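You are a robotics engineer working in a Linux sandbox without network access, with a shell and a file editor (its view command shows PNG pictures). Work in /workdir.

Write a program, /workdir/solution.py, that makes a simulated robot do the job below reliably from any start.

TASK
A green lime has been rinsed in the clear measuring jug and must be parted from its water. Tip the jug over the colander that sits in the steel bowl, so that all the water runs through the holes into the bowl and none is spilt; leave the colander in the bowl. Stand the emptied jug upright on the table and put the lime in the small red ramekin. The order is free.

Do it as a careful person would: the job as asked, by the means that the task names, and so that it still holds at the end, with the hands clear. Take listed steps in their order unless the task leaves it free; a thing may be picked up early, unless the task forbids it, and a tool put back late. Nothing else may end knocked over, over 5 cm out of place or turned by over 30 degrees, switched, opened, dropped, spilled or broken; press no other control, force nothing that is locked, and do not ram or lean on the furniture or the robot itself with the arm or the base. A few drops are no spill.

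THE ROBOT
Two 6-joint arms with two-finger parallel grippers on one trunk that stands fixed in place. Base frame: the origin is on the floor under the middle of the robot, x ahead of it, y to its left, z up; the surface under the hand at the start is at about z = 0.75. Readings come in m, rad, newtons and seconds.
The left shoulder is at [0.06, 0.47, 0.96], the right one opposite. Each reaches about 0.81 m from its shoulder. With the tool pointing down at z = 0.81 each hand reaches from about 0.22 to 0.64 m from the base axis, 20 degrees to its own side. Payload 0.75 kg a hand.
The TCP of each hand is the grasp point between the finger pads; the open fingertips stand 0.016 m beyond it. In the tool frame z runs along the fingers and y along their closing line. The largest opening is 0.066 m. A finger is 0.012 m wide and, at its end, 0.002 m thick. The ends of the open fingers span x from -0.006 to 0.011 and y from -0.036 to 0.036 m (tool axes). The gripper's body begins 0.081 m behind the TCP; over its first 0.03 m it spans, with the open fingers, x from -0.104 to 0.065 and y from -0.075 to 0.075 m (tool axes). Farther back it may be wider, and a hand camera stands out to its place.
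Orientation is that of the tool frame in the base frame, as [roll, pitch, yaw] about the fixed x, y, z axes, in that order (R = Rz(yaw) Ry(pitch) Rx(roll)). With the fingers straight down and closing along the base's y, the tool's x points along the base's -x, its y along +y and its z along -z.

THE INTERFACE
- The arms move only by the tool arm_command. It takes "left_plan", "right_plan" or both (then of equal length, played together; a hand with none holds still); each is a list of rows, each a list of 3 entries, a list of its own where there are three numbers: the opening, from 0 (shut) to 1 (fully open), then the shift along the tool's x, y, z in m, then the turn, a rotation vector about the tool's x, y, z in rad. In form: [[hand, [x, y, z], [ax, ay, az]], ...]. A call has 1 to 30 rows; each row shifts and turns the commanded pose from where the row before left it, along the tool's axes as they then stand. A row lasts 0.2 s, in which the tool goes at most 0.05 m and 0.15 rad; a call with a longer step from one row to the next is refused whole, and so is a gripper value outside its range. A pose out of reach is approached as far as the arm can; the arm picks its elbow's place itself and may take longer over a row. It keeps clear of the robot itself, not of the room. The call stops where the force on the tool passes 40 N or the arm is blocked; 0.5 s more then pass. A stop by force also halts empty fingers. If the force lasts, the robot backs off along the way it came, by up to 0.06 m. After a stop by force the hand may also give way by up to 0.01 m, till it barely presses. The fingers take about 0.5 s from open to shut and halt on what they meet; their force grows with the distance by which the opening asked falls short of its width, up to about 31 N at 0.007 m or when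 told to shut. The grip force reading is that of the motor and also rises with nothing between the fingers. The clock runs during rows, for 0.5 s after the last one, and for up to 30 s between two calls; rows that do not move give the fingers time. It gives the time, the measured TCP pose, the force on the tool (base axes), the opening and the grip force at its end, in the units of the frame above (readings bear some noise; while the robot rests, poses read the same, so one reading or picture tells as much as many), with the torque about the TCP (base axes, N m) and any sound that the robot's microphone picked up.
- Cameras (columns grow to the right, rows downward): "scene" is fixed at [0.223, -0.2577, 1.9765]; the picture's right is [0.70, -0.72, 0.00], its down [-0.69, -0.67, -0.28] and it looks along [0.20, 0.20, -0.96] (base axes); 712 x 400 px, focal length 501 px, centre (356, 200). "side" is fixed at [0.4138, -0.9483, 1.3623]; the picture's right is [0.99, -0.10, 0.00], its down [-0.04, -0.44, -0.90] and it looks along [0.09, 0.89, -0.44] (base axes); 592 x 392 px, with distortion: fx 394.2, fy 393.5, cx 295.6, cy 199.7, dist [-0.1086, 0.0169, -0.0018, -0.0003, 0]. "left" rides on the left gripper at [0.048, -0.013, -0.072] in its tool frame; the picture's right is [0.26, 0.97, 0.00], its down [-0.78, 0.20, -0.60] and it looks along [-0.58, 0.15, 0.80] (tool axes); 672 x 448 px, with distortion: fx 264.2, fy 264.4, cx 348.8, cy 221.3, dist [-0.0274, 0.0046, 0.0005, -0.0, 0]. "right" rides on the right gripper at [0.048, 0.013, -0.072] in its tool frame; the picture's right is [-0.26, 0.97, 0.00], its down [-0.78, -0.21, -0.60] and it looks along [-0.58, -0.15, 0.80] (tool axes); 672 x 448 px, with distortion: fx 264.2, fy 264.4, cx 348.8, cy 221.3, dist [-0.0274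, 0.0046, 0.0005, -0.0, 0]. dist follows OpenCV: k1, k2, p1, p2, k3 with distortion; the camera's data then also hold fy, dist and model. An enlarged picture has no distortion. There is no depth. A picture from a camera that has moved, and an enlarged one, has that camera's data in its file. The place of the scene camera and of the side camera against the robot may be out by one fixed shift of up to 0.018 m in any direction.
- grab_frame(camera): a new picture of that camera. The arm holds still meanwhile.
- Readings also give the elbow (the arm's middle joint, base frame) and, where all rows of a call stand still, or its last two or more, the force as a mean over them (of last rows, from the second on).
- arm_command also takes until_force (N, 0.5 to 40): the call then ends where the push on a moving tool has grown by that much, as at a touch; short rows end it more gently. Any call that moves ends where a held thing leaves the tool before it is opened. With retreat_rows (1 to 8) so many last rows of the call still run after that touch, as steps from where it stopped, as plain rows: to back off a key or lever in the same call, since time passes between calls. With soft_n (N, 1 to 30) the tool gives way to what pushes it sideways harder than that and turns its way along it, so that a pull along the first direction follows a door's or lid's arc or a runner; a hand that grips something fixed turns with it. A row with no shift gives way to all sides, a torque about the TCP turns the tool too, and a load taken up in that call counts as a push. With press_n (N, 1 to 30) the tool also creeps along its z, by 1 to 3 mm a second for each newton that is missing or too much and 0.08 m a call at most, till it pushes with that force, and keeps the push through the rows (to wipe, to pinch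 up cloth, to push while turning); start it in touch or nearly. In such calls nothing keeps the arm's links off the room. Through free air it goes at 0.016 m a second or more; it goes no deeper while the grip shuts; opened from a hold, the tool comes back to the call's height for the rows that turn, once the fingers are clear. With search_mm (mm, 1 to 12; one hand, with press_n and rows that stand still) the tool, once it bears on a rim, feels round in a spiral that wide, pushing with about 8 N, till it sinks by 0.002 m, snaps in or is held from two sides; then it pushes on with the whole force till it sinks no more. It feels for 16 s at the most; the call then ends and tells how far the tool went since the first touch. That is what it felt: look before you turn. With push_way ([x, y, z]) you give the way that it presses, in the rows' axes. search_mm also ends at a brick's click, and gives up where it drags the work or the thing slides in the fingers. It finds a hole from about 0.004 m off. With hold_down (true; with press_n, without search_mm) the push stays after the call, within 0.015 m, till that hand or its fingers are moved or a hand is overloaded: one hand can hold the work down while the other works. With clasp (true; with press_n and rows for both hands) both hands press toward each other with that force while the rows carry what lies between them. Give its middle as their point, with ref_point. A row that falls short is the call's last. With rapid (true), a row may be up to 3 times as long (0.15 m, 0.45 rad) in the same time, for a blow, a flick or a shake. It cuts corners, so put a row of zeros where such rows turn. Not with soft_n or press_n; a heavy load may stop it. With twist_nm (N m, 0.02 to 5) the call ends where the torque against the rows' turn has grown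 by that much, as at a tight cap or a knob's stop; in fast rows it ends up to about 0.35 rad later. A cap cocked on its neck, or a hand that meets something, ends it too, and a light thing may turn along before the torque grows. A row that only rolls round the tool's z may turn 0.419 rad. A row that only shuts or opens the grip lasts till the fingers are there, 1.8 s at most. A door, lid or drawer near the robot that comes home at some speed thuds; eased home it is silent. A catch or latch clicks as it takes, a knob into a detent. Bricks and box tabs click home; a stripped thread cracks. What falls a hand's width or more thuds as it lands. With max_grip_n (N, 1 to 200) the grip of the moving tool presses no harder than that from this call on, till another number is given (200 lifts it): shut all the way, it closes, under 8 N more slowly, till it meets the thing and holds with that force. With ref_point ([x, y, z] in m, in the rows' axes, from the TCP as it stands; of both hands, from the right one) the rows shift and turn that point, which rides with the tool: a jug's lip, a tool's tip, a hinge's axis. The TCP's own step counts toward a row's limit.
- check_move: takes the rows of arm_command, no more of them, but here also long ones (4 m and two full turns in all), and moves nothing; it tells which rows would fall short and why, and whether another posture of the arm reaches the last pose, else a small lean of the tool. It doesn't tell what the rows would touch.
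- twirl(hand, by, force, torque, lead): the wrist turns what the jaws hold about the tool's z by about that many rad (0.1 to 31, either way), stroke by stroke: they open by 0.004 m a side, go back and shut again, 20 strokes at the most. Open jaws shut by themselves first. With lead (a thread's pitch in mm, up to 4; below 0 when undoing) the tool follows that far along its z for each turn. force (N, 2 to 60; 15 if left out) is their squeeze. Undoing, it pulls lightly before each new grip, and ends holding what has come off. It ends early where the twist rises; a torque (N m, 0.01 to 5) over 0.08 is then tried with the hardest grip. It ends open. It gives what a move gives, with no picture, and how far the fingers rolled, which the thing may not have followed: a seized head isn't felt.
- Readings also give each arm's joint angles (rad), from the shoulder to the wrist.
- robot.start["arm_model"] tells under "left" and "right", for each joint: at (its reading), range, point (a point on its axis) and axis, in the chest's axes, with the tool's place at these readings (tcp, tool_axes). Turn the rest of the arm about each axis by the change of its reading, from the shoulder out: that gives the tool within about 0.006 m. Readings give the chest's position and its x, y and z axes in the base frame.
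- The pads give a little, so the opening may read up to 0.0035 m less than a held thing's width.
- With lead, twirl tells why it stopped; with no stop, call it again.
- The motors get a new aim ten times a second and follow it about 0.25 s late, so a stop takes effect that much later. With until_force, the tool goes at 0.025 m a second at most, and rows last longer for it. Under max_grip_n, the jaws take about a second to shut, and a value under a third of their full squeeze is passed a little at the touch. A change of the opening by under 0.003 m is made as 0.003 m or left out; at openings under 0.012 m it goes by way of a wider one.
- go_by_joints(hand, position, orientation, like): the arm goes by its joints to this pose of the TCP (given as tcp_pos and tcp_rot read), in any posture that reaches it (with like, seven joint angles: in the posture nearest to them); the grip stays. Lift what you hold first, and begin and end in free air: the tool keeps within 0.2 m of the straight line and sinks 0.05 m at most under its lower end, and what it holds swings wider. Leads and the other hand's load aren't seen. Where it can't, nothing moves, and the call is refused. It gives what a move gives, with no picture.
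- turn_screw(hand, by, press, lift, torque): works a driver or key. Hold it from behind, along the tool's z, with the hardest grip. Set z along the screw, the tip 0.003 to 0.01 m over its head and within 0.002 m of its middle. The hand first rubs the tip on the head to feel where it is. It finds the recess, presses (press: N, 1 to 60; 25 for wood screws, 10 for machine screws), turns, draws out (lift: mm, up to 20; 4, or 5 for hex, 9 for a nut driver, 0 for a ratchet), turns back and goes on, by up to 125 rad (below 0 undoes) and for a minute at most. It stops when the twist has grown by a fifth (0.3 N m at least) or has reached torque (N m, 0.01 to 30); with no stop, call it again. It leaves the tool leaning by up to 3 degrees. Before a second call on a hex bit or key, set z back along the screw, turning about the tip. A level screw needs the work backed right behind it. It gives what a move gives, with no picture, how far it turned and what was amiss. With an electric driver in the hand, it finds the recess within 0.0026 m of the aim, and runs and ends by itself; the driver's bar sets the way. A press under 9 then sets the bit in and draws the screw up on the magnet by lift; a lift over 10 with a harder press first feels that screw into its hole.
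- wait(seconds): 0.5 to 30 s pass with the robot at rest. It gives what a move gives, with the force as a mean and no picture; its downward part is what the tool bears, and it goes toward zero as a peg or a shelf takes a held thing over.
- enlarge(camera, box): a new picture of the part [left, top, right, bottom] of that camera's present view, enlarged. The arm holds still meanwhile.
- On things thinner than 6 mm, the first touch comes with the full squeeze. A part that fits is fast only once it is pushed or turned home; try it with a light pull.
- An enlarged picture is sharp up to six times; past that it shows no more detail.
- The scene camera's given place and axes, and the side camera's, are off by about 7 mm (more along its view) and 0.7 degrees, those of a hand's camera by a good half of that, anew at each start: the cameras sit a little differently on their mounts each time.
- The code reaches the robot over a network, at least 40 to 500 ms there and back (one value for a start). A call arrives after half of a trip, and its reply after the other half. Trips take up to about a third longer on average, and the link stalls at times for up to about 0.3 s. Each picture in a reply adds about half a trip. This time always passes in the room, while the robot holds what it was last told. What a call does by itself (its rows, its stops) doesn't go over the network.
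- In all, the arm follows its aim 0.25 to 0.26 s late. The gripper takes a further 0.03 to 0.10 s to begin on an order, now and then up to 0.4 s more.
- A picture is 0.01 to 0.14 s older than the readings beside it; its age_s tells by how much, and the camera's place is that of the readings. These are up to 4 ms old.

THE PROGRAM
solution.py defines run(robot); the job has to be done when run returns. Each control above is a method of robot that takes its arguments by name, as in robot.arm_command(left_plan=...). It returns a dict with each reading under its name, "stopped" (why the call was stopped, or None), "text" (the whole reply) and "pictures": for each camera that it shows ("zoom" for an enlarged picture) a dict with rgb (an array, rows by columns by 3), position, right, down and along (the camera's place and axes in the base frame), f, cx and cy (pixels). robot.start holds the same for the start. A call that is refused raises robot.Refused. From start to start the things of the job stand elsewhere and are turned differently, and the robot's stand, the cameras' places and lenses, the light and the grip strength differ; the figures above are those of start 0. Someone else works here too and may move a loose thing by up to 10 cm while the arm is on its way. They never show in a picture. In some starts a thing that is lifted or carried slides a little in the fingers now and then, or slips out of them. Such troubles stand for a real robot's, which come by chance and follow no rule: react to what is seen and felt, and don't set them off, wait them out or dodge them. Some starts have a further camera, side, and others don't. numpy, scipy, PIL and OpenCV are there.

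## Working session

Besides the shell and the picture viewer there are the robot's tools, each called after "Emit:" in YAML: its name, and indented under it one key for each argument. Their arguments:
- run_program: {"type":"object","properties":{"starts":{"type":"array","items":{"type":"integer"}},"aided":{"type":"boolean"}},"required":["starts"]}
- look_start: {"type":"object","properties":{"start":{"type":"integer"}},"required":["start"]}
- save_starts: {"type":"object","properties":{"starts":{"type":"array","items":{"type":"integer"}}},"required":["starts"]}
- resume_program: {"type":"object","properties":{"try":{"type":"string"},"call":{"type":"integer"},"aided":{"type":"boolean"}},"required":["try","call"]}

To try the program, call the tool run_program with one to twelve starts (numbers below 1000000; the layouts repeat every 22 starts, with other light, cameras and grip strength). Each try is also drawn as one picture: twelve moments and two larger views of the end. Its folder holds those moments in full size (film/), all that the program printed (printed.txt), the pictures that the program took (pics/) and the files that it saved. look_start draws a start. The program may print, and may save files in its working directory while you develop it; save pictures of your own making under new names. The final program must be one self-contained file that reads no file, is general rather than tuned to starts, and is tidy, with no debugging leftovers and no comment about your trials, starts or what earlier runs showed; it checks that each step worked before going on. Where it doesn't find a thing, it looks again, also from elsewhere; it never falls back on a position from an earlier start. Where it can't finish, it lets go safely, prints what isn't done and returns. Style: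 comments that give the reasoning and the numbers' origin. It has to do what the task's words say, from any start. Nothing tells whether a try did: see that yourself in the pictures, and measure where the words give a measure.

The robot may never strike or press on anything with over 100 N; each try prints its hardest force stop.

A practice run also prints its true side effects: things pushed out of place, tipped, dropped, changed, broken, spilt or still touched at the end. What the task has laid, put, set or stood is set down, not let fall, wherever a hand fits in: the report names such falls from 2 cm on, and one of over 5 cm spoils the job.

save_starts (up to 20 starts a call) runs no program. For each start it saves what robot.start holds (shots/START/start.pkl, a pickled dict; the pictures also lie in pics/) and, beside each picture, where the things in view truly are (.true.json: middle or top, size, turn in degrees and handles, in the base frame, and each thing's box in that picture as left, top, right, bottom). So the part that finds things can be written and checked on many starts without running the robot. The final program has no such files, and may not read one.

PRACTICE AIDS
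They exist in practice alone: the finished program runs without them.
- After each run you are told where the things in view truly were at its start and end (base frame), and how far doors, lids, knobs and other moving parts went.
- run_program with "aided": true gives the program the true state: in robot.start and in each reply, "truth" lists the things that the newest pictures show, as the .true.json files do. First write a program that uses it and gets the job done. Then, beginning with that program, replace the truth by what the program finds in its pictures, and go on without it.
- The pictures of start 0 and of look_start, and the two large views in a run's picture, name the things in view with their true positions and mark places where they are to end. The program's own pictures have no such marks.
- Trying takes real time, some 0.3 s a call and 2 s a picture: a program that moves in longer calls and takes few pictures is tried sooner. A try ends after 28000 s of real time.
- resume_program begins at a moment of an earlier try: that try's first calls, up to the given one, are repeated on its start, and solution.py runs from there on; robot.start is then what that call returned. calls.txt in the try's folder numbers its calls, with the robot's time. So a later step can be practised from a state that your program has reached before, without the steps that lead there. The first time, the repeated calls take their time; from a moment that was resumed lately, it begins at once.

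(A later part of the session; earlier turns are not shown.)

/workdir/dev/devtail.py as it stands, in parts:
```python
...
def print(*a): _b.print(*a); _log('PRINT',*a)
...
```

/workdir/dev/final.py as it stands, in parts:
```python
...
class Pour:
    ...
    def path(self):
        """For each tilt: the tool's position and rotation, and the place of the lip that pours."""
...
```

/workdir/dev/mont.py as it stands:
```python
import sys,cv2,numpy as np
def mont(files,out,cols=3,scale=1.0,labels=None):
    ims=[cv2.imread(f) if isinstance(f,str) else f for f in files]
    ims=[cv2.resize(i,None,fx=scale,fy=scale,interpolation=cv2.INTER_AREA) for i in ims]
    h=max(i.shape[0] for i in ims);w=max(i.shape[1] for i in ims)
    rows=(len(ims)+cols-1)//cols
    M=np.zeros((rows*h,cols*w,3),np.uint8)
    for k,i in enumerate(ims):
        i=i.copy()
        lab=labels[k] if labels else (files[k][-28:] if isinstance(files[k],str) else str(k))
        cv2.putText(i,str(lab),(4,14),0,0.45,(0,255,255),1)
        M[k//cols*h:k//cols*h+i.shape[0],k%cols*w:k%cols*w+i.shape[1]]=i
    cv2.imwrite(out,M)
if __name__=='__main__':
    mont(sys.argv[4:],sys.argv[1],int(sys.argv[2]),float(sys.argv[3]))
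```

View /tmp/end30.png

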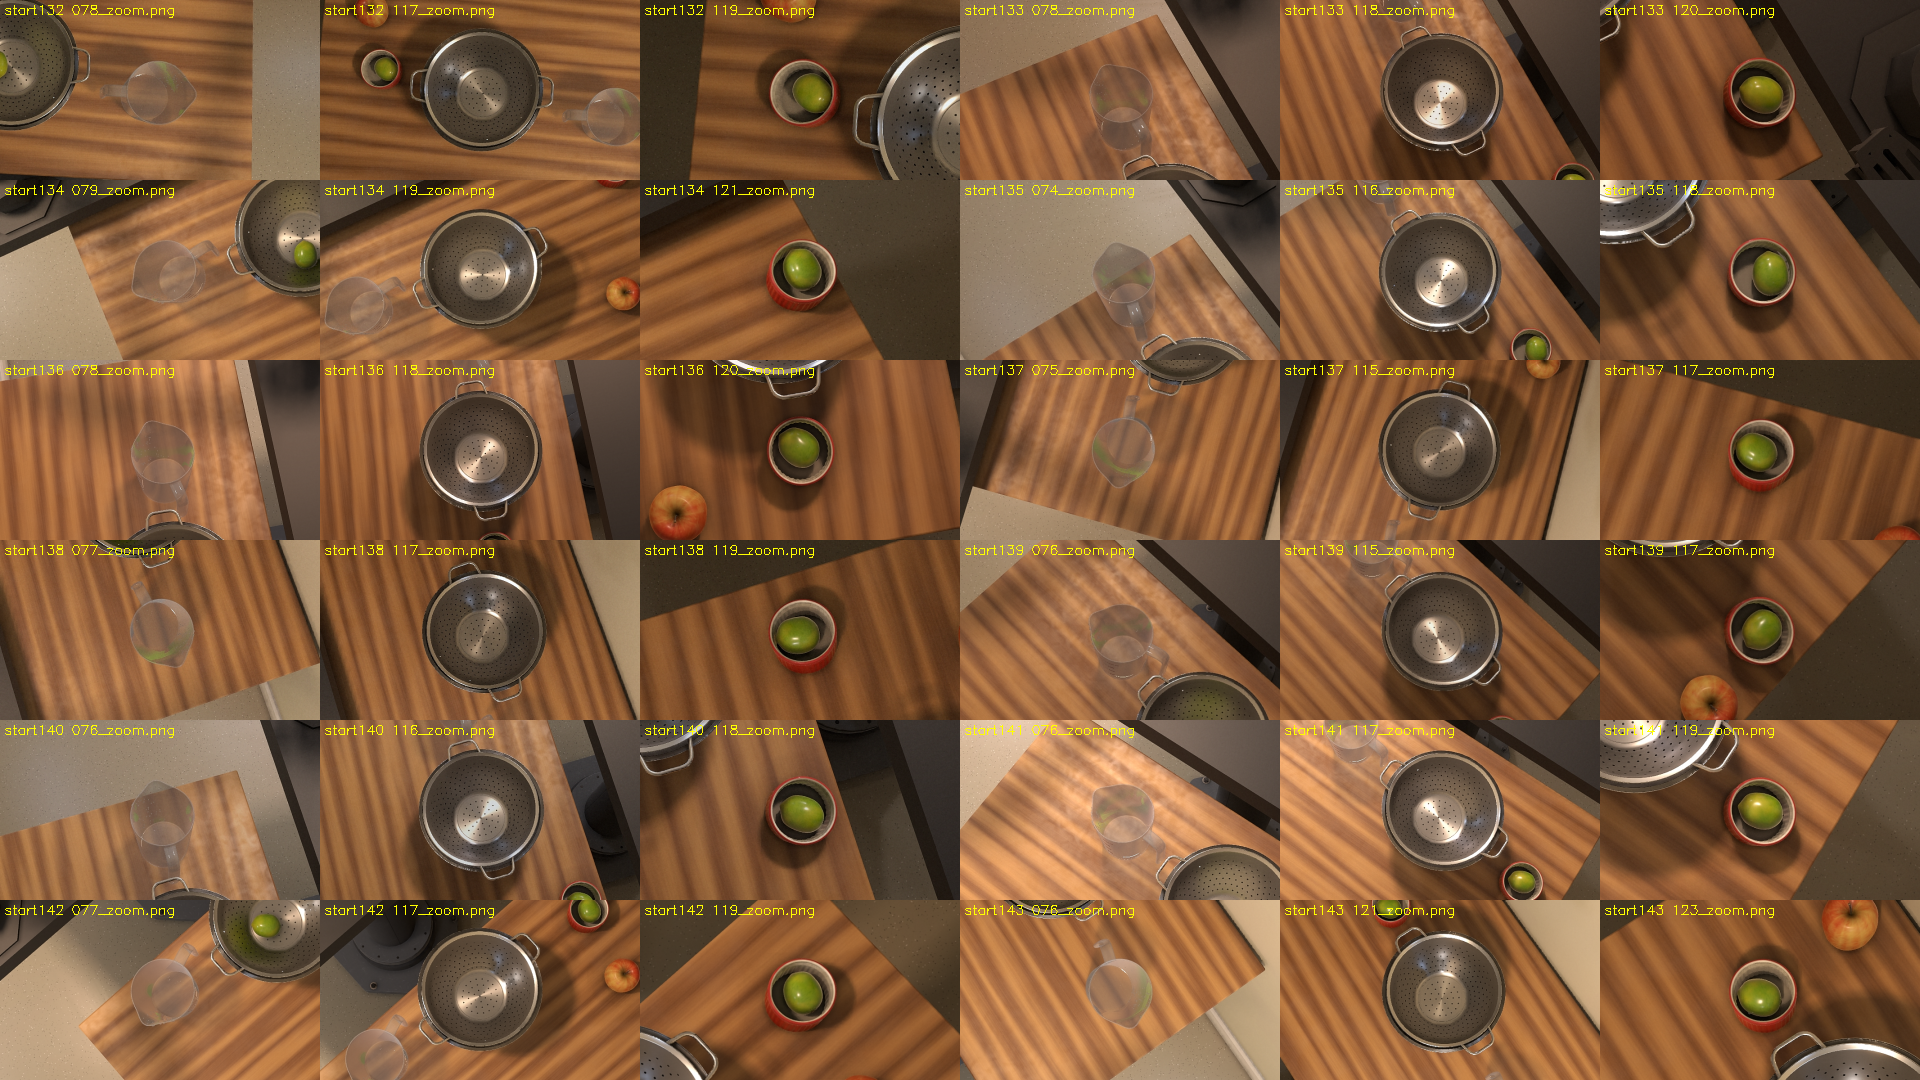

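View /tmp/slides.png

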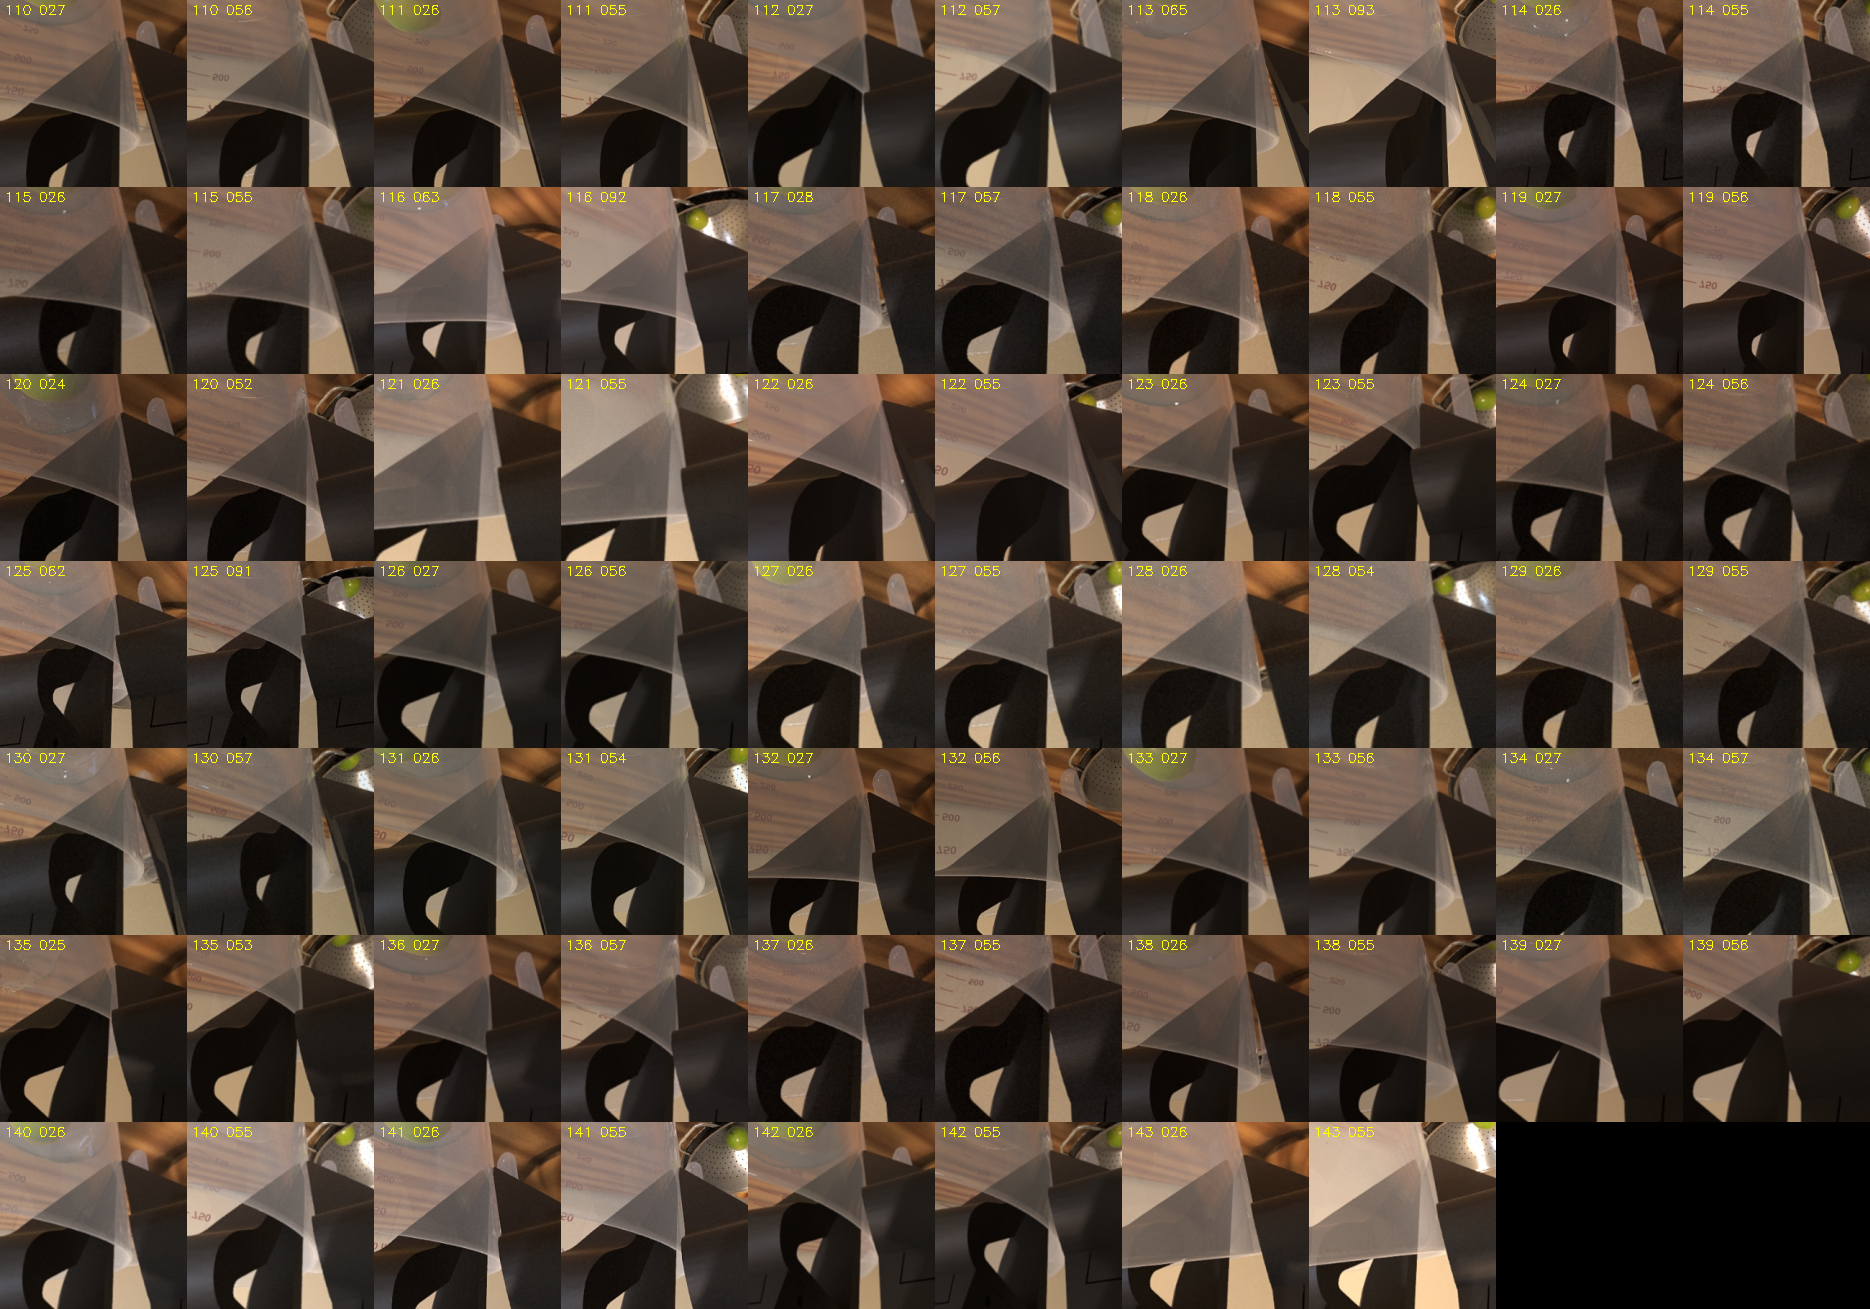

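Emit:
run_program:
  starts: [1307,20411,48533,77777,130001,254320,391877,500002,612345,745119,868686,999983]

```text
start 1307: the program ran to its end; ended at 133 s after 100 calls; force stops 0; side effects: none; picture: runs/031_start1307/film.png
truly, at the start (base frame, m): measuring jug middle [0.38, -0.116, 0.822], turned 90.0 degrees; steel mixing bowl middle [0.42, 0.149, 0.812], turned 90.0 degrees; side table top top [0.52, 0.03, 0.75], turned 90.0 degrees; lime middle [0.38, -0.131, 0.777], turned 90.0 degrees; ramekin middle [0.437, 0.379, 0.773], turned 24.0 degrees; colander middle [0.42, 0.149, 0.824], turned 90.0 degrees
truly, at the end (base frame, m): measuring jug middle [0.382, -0.106, 0.822], turned 89.0 degrees; steel mixing bowl middle [0.42, 0.149, 0.812], turned 90.0 degrees; lime middle [0.437, 0.383, 0.78], turned 116.0 degrees; ramekin middle [0.437, 0.379, 0.773], turned 24.0 degrees
Done.

start 20411: the program ran to its end; ended at 169 s after 104 calls; force stops 0; side effects: none; picture: runs/031_start20411/film.png
truly, at the start (base frame, m): measuring jug middle [0.38, -0.164, 0.822], turned 90.0 degrees; steel mixing bowl middle [0.42, 0.101, 0.812], turned 90.0 degrees; lime middle [0.38, -0.179, 0.777], turned 90.0 degrees; ramekin middle [0.412, 0.393, 0.773], turned -14.0 degrees; colander middle [0.42, 0.101, 0.824], turned 90.0 degrees
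truly, at the end (base frame, m): measuring jug middle [0.389, -0.164, 0.822], turned 100.0 degrees; steel mixing bowl middle [0.42, 0.101, 0.812], turned 90.0 degrees; side table top top [0.52, 0.03, 0.75], turned 90.0 degrees; lime middle [0.41, 0.392, 0.779], turned -30.0 degrees; ramekin middle [0.412, 0.393, 0.773], turned -14.0 degrees
Done.

start 48533: the program ran to its end; ended at 145 s after 100 calls; force stops 0; side effects: none; picture: runs/031_start48533/film.png
truly, at the start (base frame, m): measuring jug middle [0.38, -0.183, 0.822], turned 90.0 degrees; steel mixing bowl middle [0.42, 0.082, 0.812], turned 90.0 degrees; side table top top [0.52, 0.03, 0.75], turned 90.0 degrees; lime middle [0.38, -0.198, 0.777], turned 90.0 degrees; ramekin middle [0.245, 0.368, 0.773], turned 94.0 degrees; colander middle [0.42, 0.082, 0.824], turned 90.0 degrees
truly, at the end (base frame, m): measuring jug middle [0.387, -0.178, 0.822], turned 95.0 degrees; steel mixing bowl middle [0.42, 0.082, 0.812], turned 90.0 degrees; side table top top [0.52, 0.03, 0.75], turned 90.0 degrees; lime middle [0.239, 0.367, 0.781], turned -16.0 degrees; ramekin middle [0.245, 0.368, 0.773], turned 94.0 degrees
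Done.

start 77777: the program ran to its end; ended at 144 s after 100 calls; force stops 0; side effects: none; picture: runs/031_start77777/film.png
truly, at the start (base frame, m): measuring jug middle [0.38, -0.11, 0.822], turned 90.0 degrees; steel mixing bowl middle [0.42, 0.155, 0.812], turned 90.0 degrees; side table top top [0.52, 0.03, 0.75], turned 90.0 degrees; lime middle [0.38, -0.125, 0.777], turned 90.0 degrees; ramekin middle [0.481, 0.408, 0.773], turned -165.0 degrees; colander middle [0.42, 0.155, 0.824], turned 90.0 degrees
truly, at the end (base frame, m): measuring jug middle [0.374, -0.102, 0.822], turned 93.0 degrees; steel mixing bowl middle [0.42, 0.155, 0.812], turned 90.0 degrees; side table top top [0.52, 0.03, 0.75], turned 90.0 degrees; lime middle [0.477, 0.406, 0.779], turned -34.0 degrees; ramekin middle [0.481, 0.407, 0.773], turned -165.0 degrees
Done.

start 130001: the program ran to its end; ended at 151 s after 101 calls; force stops 0; side effects: none; picture: runs/031_start130001/film.png
truly, at the start (base frame, m): measuring jug middle [0.38, -0.327, 0.822], turned 90.0 degrees; steel mixing bowl middle [0.42, -0.062, 0.812], turned 90.0 degrees; side table top top [0.52, 0.03, 0.75], turned 90.0 degrees; lime middle [0.38, -0.342, 0.777], turned 90.0 degrees; ramekin middle [0.345, 0.181, 0.773], turned -146.0 degrees; colander middle [0.42, -0.062, 0.824], turned 90.0 degrees
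truly, at the end (base frame, m): measuring jug middle [0.404, -0.32, 0.822], turned 78.0 degrees; steel mixing bowl middle [0.42, -0.062, 0.812], turned 90.0 degrees; side table top top [0.52, 0.03, 0.75], turned 90.0 degrees; lime middle [0.345, 0.178, 0.779], turned -140.0 degrees; ramekin middle [0.345, 0.18, 0.773], turned -146.0 degrees
Done.

start 254320: the program ran to its end; ended at 174 s after 133 calls; force stops 0; side effects: none; picture: runs/031_start254320/film.png
truly, at the start (base frame, m): measuring jug middle [0.38, -0.178, 0.822], turned 90.0 degrees; steel mixing bowl middle [0.42, 0.087, 0.812], turned 90.0 degrees; side table top top [0.52, 0.03, 0.75], turned 90.0 degrees; lime middle [0.38, -0.193, 0.777], turned 90.0 degrees; ramekin middle [0.467, 0.321, 0.773], turned -117.0 degrees; colander middle [0.42, 0.087, 0.824], turned 90.0 degrees
truly, at the end (base frame, m): measuring jug middle [0.35, -0.137, 0.822], turned 80.0 degrees; steel mixing bowl middle [0.42, 0.086, 0.812], turned 90.0 degrees; lime middle [0.461, 0.315, 0.782], turned 86.0 degrees; ramekin middle [0.462, 0.319, 0.773], turned -119.0 degrees
Setback: the jug has slid too far down the fingers.
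Done.

start 391877: the program ran to its end; ended at 151 s after 105 calls; force stops 0; side effects: none; picture: runs/031_start391877/film.png
truly, at the start (base frame, m): measuring jug middle [0.43, -0.225, 0.822], turned 90.0 degrees; steel mixing bowl middle [0.47, 0.04, 0.812], turned 90.0 degrees; side table top top [0.57, -0.02, 0.75], turned 90.0 degrees; lime middle [0.43, -0.24, 0.777], turned 90.0 degrees; ramekin middle [0.332, 0.339, 0.773], turned 23.0 degrees; colander middle [0.47, 0.04, 0.824], turned 90.0 degrees
truly, at the end (base frame, m): measuring jug middle [0.429, -0.211, 0.822], turned 103.0 degrees; steel mixing bowl middle [0.468, 0.04, 0.812], turned 93.0 degrees; side table top top [0.57, -0.02, 0.75], turned 90.0 degrees; lime middle [0.333, 0.338, 0.78], turned 159.0 degrees; ramekin middle [0.332, 0.339, 0.773], turned 23.0 degrees
Done.

start 500002: the program ran to its end; ended at 187 s after 104 calls; force stops 0; side effects: none; picture: runs/031_start500002/film.png
truly, at the start (base frame, m): measuring jug middle [0.43, -0.252, 0.822], turned 90.0 degrees; steel mixing bowl middle [0.47, 0.013, 0.812], turned 90.0 degrees; lime middle [0.43, -0.267, 0.777], turned 90.0 degrees; ramekin middle [0.315, 0.249, 0.773], turned -92.0 degrees; colander middle [0.47, 0.013, 0.824], turned 90.0 degrees
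truly, at the end (base frame, m): measuring jug middle [0.435, -0.258, 0.822], turned 83.0 degrees; steel mixing bowl middle [0.467, 0.02, 0.812], turned 89.0 degrees; side table top top [0.57, 0.08, 0.75], turned 90.0 degrees; lime middle [0.317, 0.247, 0.782], turned 140.0 degrees; ramekin middle [0.315, 0.249, 0.773], turned -92.0 degrees
Done.

start 612345: the program ran to its end; ended at 134 s after 100 calls; force stops 0; side effects: none; picture: runs/031_start612345/film.png
truly, at the start (base frame, m): measuring jug middle [0.478, -0.235, 0.822], turned 90.0 degrees; steel mixing bowl middle [0.518, 0.03, 0.812], turned 90.0 degrees; side table top top [0.52, 0.03, 0.75], turned 90.0 degrees; lime middle [0.478, -0.25, 0.777], turned 90.0 degrees; ramekin middle [0.55, 0.352, 0.773], turned -103.0 degrees; colander middle [0.518, 0.03, 0.824], turned 90.0 degrees
truly, at the end (base frame, m): measuring jug middle [0.484, -0.229, 0.822], turned 97.0 degrees; steel mixing bowl middle [0.518, 0.03, 0.812], turned 90.0 degrees; side table top top [0.52, 0.03, 0.75], turned 90.0 degrees; lime middle [0.539, 0.352, 0.782], turned 8.0 degrees; ramekin middle [0.549, 0.353, 0.773], turned -103.0 degrees
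Done.

start 745119: the program ran to its end; ended at 146 s after 100 calls; force stops 0; side effects: none; picture: runs/031_start745119/film.png
truly, at the start (base frame, m): measuring jug middle [0.38, -0.183, 0.822], turned 90.0 degrees; steel mixing bowl middle [0.42, 0.082, 0.812], turned 90.0 degrees; side table top top [0.52, 0.03, 0.75], turned 90.0 degrees; lime middle [0.38, -0.198, 0.777], turned 90.0 degrees; ramekin middle [0.245, 0.368, 0.773], turned 94.0 degrees; colander middle [0.42, 0.082, 0.824], turned 90.0 degrees
truly, at the end (base frame, m): measuring jug middle [0.39, -0.168, 0.822], turned 97.0 degrees; steel mixing bowl middle [0.42, 0.082, 0.812], turned 90.0 degrees; side table top top [0.52, 0.03, 0.75], turned 90.0 degrees; lime middle [0.244, 0.369, 0.78], turned -35.0 degrees; ramekin middle [0.245, 0.368, 0.773], turned 94.0 degrees
Done.

start 868686: the program ran to its end; ended at 132 s after 100 calls; force stops 0; side effects: none; picture: runs/031_start868686/film.png
truly, at the start (base frame, m): measuring jug middle [0.344, -0.185, 0.822], turned 90.0 degrees; steel mixing bowl middle [0.384, 0.08, 0.812], turned 90.0 degrees; side table top top [0.52, 0.08, 0.75], turned 90.0 degrees; lime middle [0.344, -0.2, 0.777], turned 90.0 degrees; ramekin middle [0.407, 0.403, 0.773], turned 79.0 degrees; colander middle [0.384, 0.08, 0.824], turned 90.0 degrees
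truly, at the end (base frame, m): measuring jug middle [0.343, -0.17, 0.822], turned 97.0 degrees; steel mixing bowl middle [0.384, 0.08, 0.812], turned 90.0 degrees; side table top top [0.52, 0.08, 0.75], turned 90.0 degrees; lime middle [0.413, 0.4, 0.779], turned 155.0 degrees; ramekin middle [0.407, 0.403, 0.773], turned 79.0 degrees
Done.

start 999983: the program ran to its end; ended at 123 s after 99 calls; force stops 0; side effects: none; picture: runs/031_start999983/film.png
truly, at the start (base frame, m): measuring jug middle [0.38, -0.164, 0.822], turned 90.0 degrees; steel mixing bowl middle [0.42, 0.101, 0.812], turned 90.0 degrees; lime middle [0.38, -0.179, 0.777], turned 90.0 degrees; ramekin middle [0.412, 0.393, 0.773], turned -14.0 degrees; colander middle [0.42, 0.101, 0.824], turned 90.0 degrees
truly, at the end (base frame, m): measuring jug middle [0.391, -0.159, 0.822], turned 95.0 degrees; steel mixing bowl middle [0.42, 0.1, 0.812], turned 90.0 degrees; side table top top [0.52, 0.03, 0.75], turned 90.0 degrees; lime middle [0.403, 0.395, 0.782], turned 11.0 degrees; ramekin middle [0.411, 0.393, 0.773], turned -13.0 degrees
Done.
```

```bash
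cd /workdir; grep -h -E "Setback|Not done" runs/02[0-7]_*/printed.txt runs/01[5-9]_*/printed.txt | sort | uniq -c | sort -rn | head -20
```

```text
     44 Setback: the lime is nowhere to be seen.
     14 Setback: the left hand closed on nothing.
     12 Setback: dropped on purpose.
      8 Setback: the jug is not where it was.
      7 Setback: the ramekin is nowhere to be seen.
      7 Setback: the jug is nowhere to be seen.
      7 Not done: putting the lime in the ramekin.
      3 Setback: the left hand lost what it held.
      3 Setback: the jug has slid too far down the fingers.
      2 Setback: the right hand lost what it held.
      2 Setback: the lime is not where it was.
      2 Not done: emptying the jug over the colander and standing it upright; putting the lime in the ramekin.
      1 Setback: the right arm is blocked.
```

```bash
cd /workdir; python3 - <<'E'
import glob,cv2,sys,re,numpy as np
sys.path.insert(0,'dev')
from mont import mont
ims=[];labs=[]
for d in sorted(glob.glob('runs/031_*')):
    zs=sorted(glob.glob(d+'/pics/*_zoom.png'))
    for f in (zs[-5],zs[-2],zs[-1]):
        ims.append(f);labs.append(f[9:].replace('/pics/',' '))
    print(d,len(glob.glob(d+'/pics/*_left.png')),len(glob.glob(d+'/pics/*_right.png')))
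mont(ims,'/tmp/end31.png',6,0.45,labs)
for d in sorted(glob.glob('runs/028_*')+glob.glob('runs/029_*')+glob.glob('runs/030_*')):
    n=len(glob.glob(d+'/pics/*_left.png'))
    if n!=8: print('regrip',d,n)
E
cmp solution.py dev/final.py && cmp solution.py runs/031_start999983/solution.py && echo unchanged; grep -n -E "open\(['\"]|truth|pickle|TODO|start [0-9]" solution.py; sed -n 318,330p solution.py
```

```text
runs/031_start130001 8 15
runs/031_start1307 8 15
runs/031_start20411 9 15
runs/031_start254320 8 23
runs/031_start391877 9 15
runs/031_start48533 8 15
runs/031_start500002 9 15
runs/031_start612345 8 15
runs/031_start745119 8 15
runs/031_start77777 8 15
runs/031_start868686 8 15
runs/031_start999983 8 15
regrip runs/028_start113 9
regrip runs/029_start128 9
regrip runs/030_start143 9
unchanged
            around = grid((reach > 0) * step / scale, step / 2)
            step, places = step / 2, np.vstack([peak + around for peak in peaks])
            scores = rate(places, step)
        best = places[np.argmax(scores)]
        return best, self.scores(outline, best[None], 1.2 * step)[0]


# How to search for each thing: the height of its place, the radius of a close look at it, the
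# grid's step, and a score between what the thing itself and what its surroundings reach.
Thing = namedtuple("Thing", "name outline height radius step enough")
BOWL = Thing("bowl", bowl_outline, BOWL_TOP, 0.19, 0.012, 0.25)
RAMEKIN = Thing("ramekin", ramekin_outline, RAMEKIN_TOP, 0.12, 0.005, 0.35)
FULL_JUG = Thing("jug", full_jug_outline, JUG_TOP, 0.17, 0.008, 0.23)
```

View /tmp/end31.png

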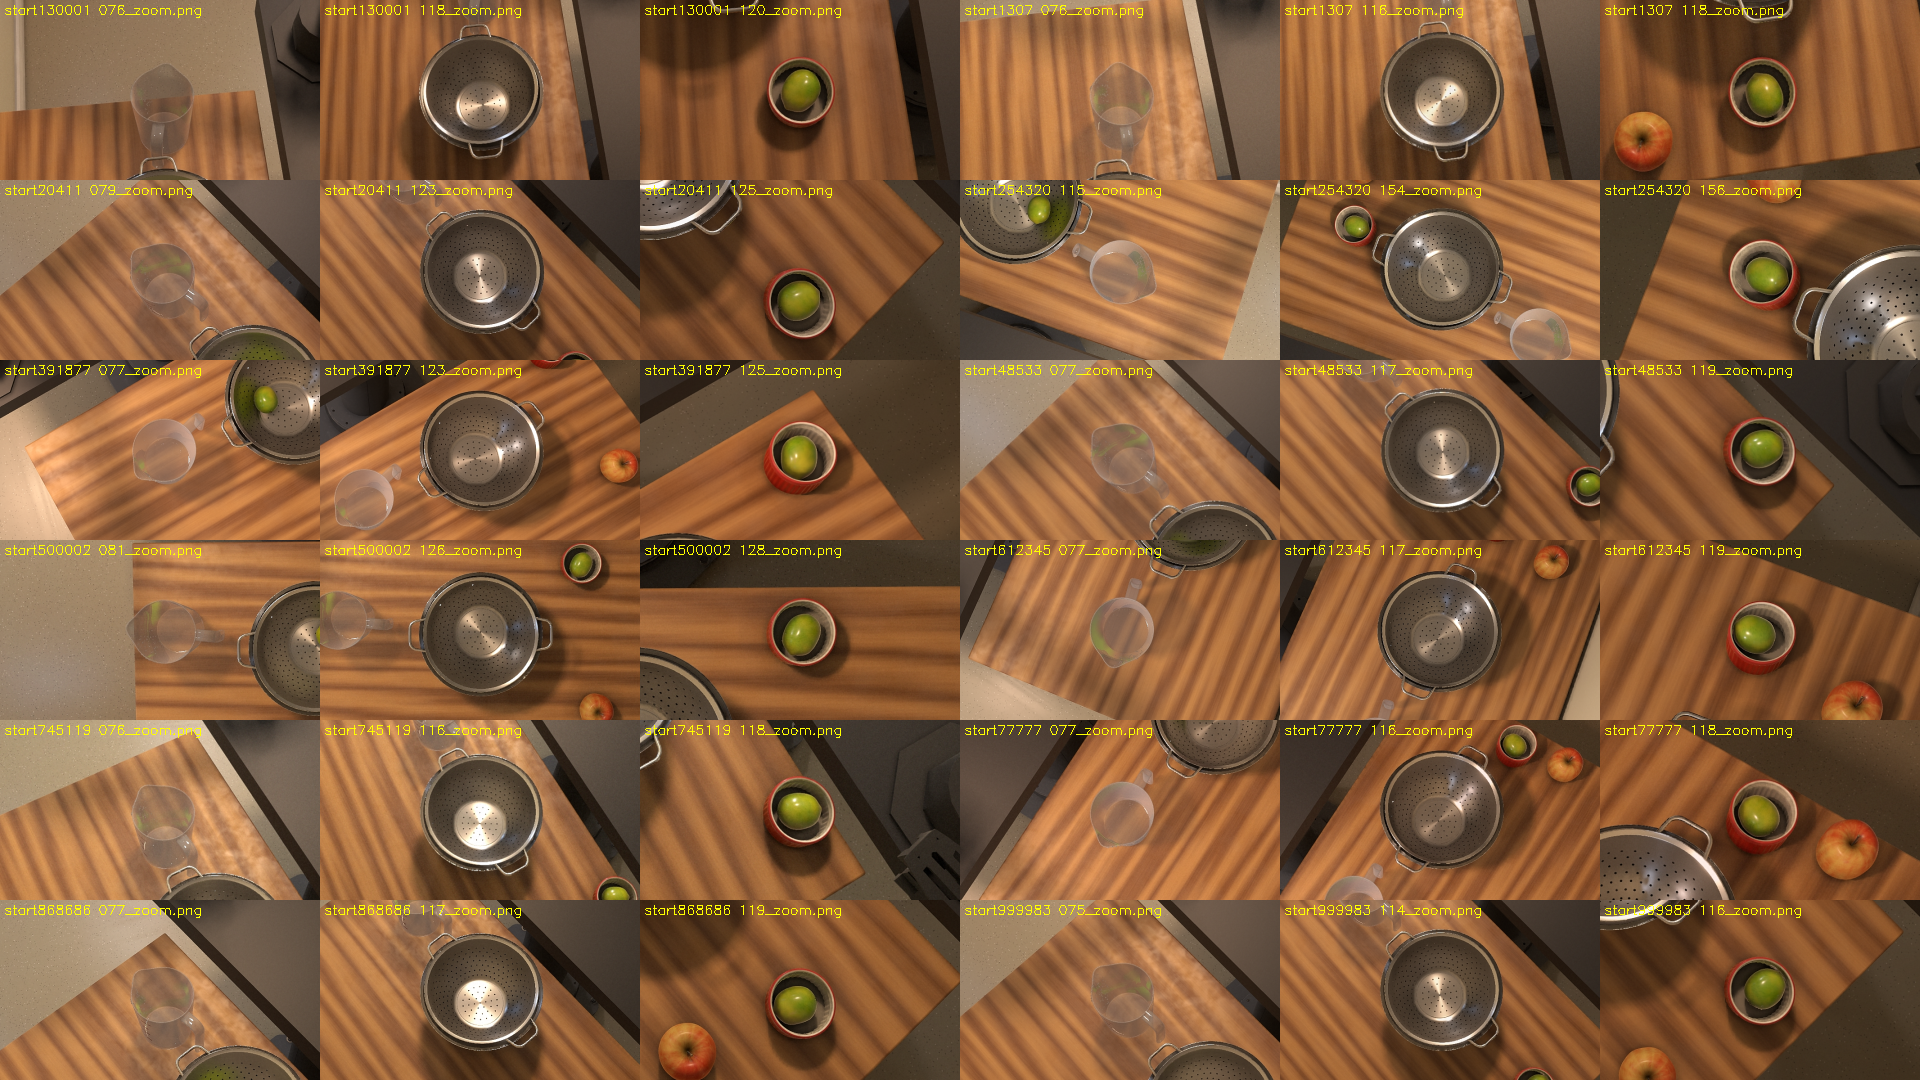

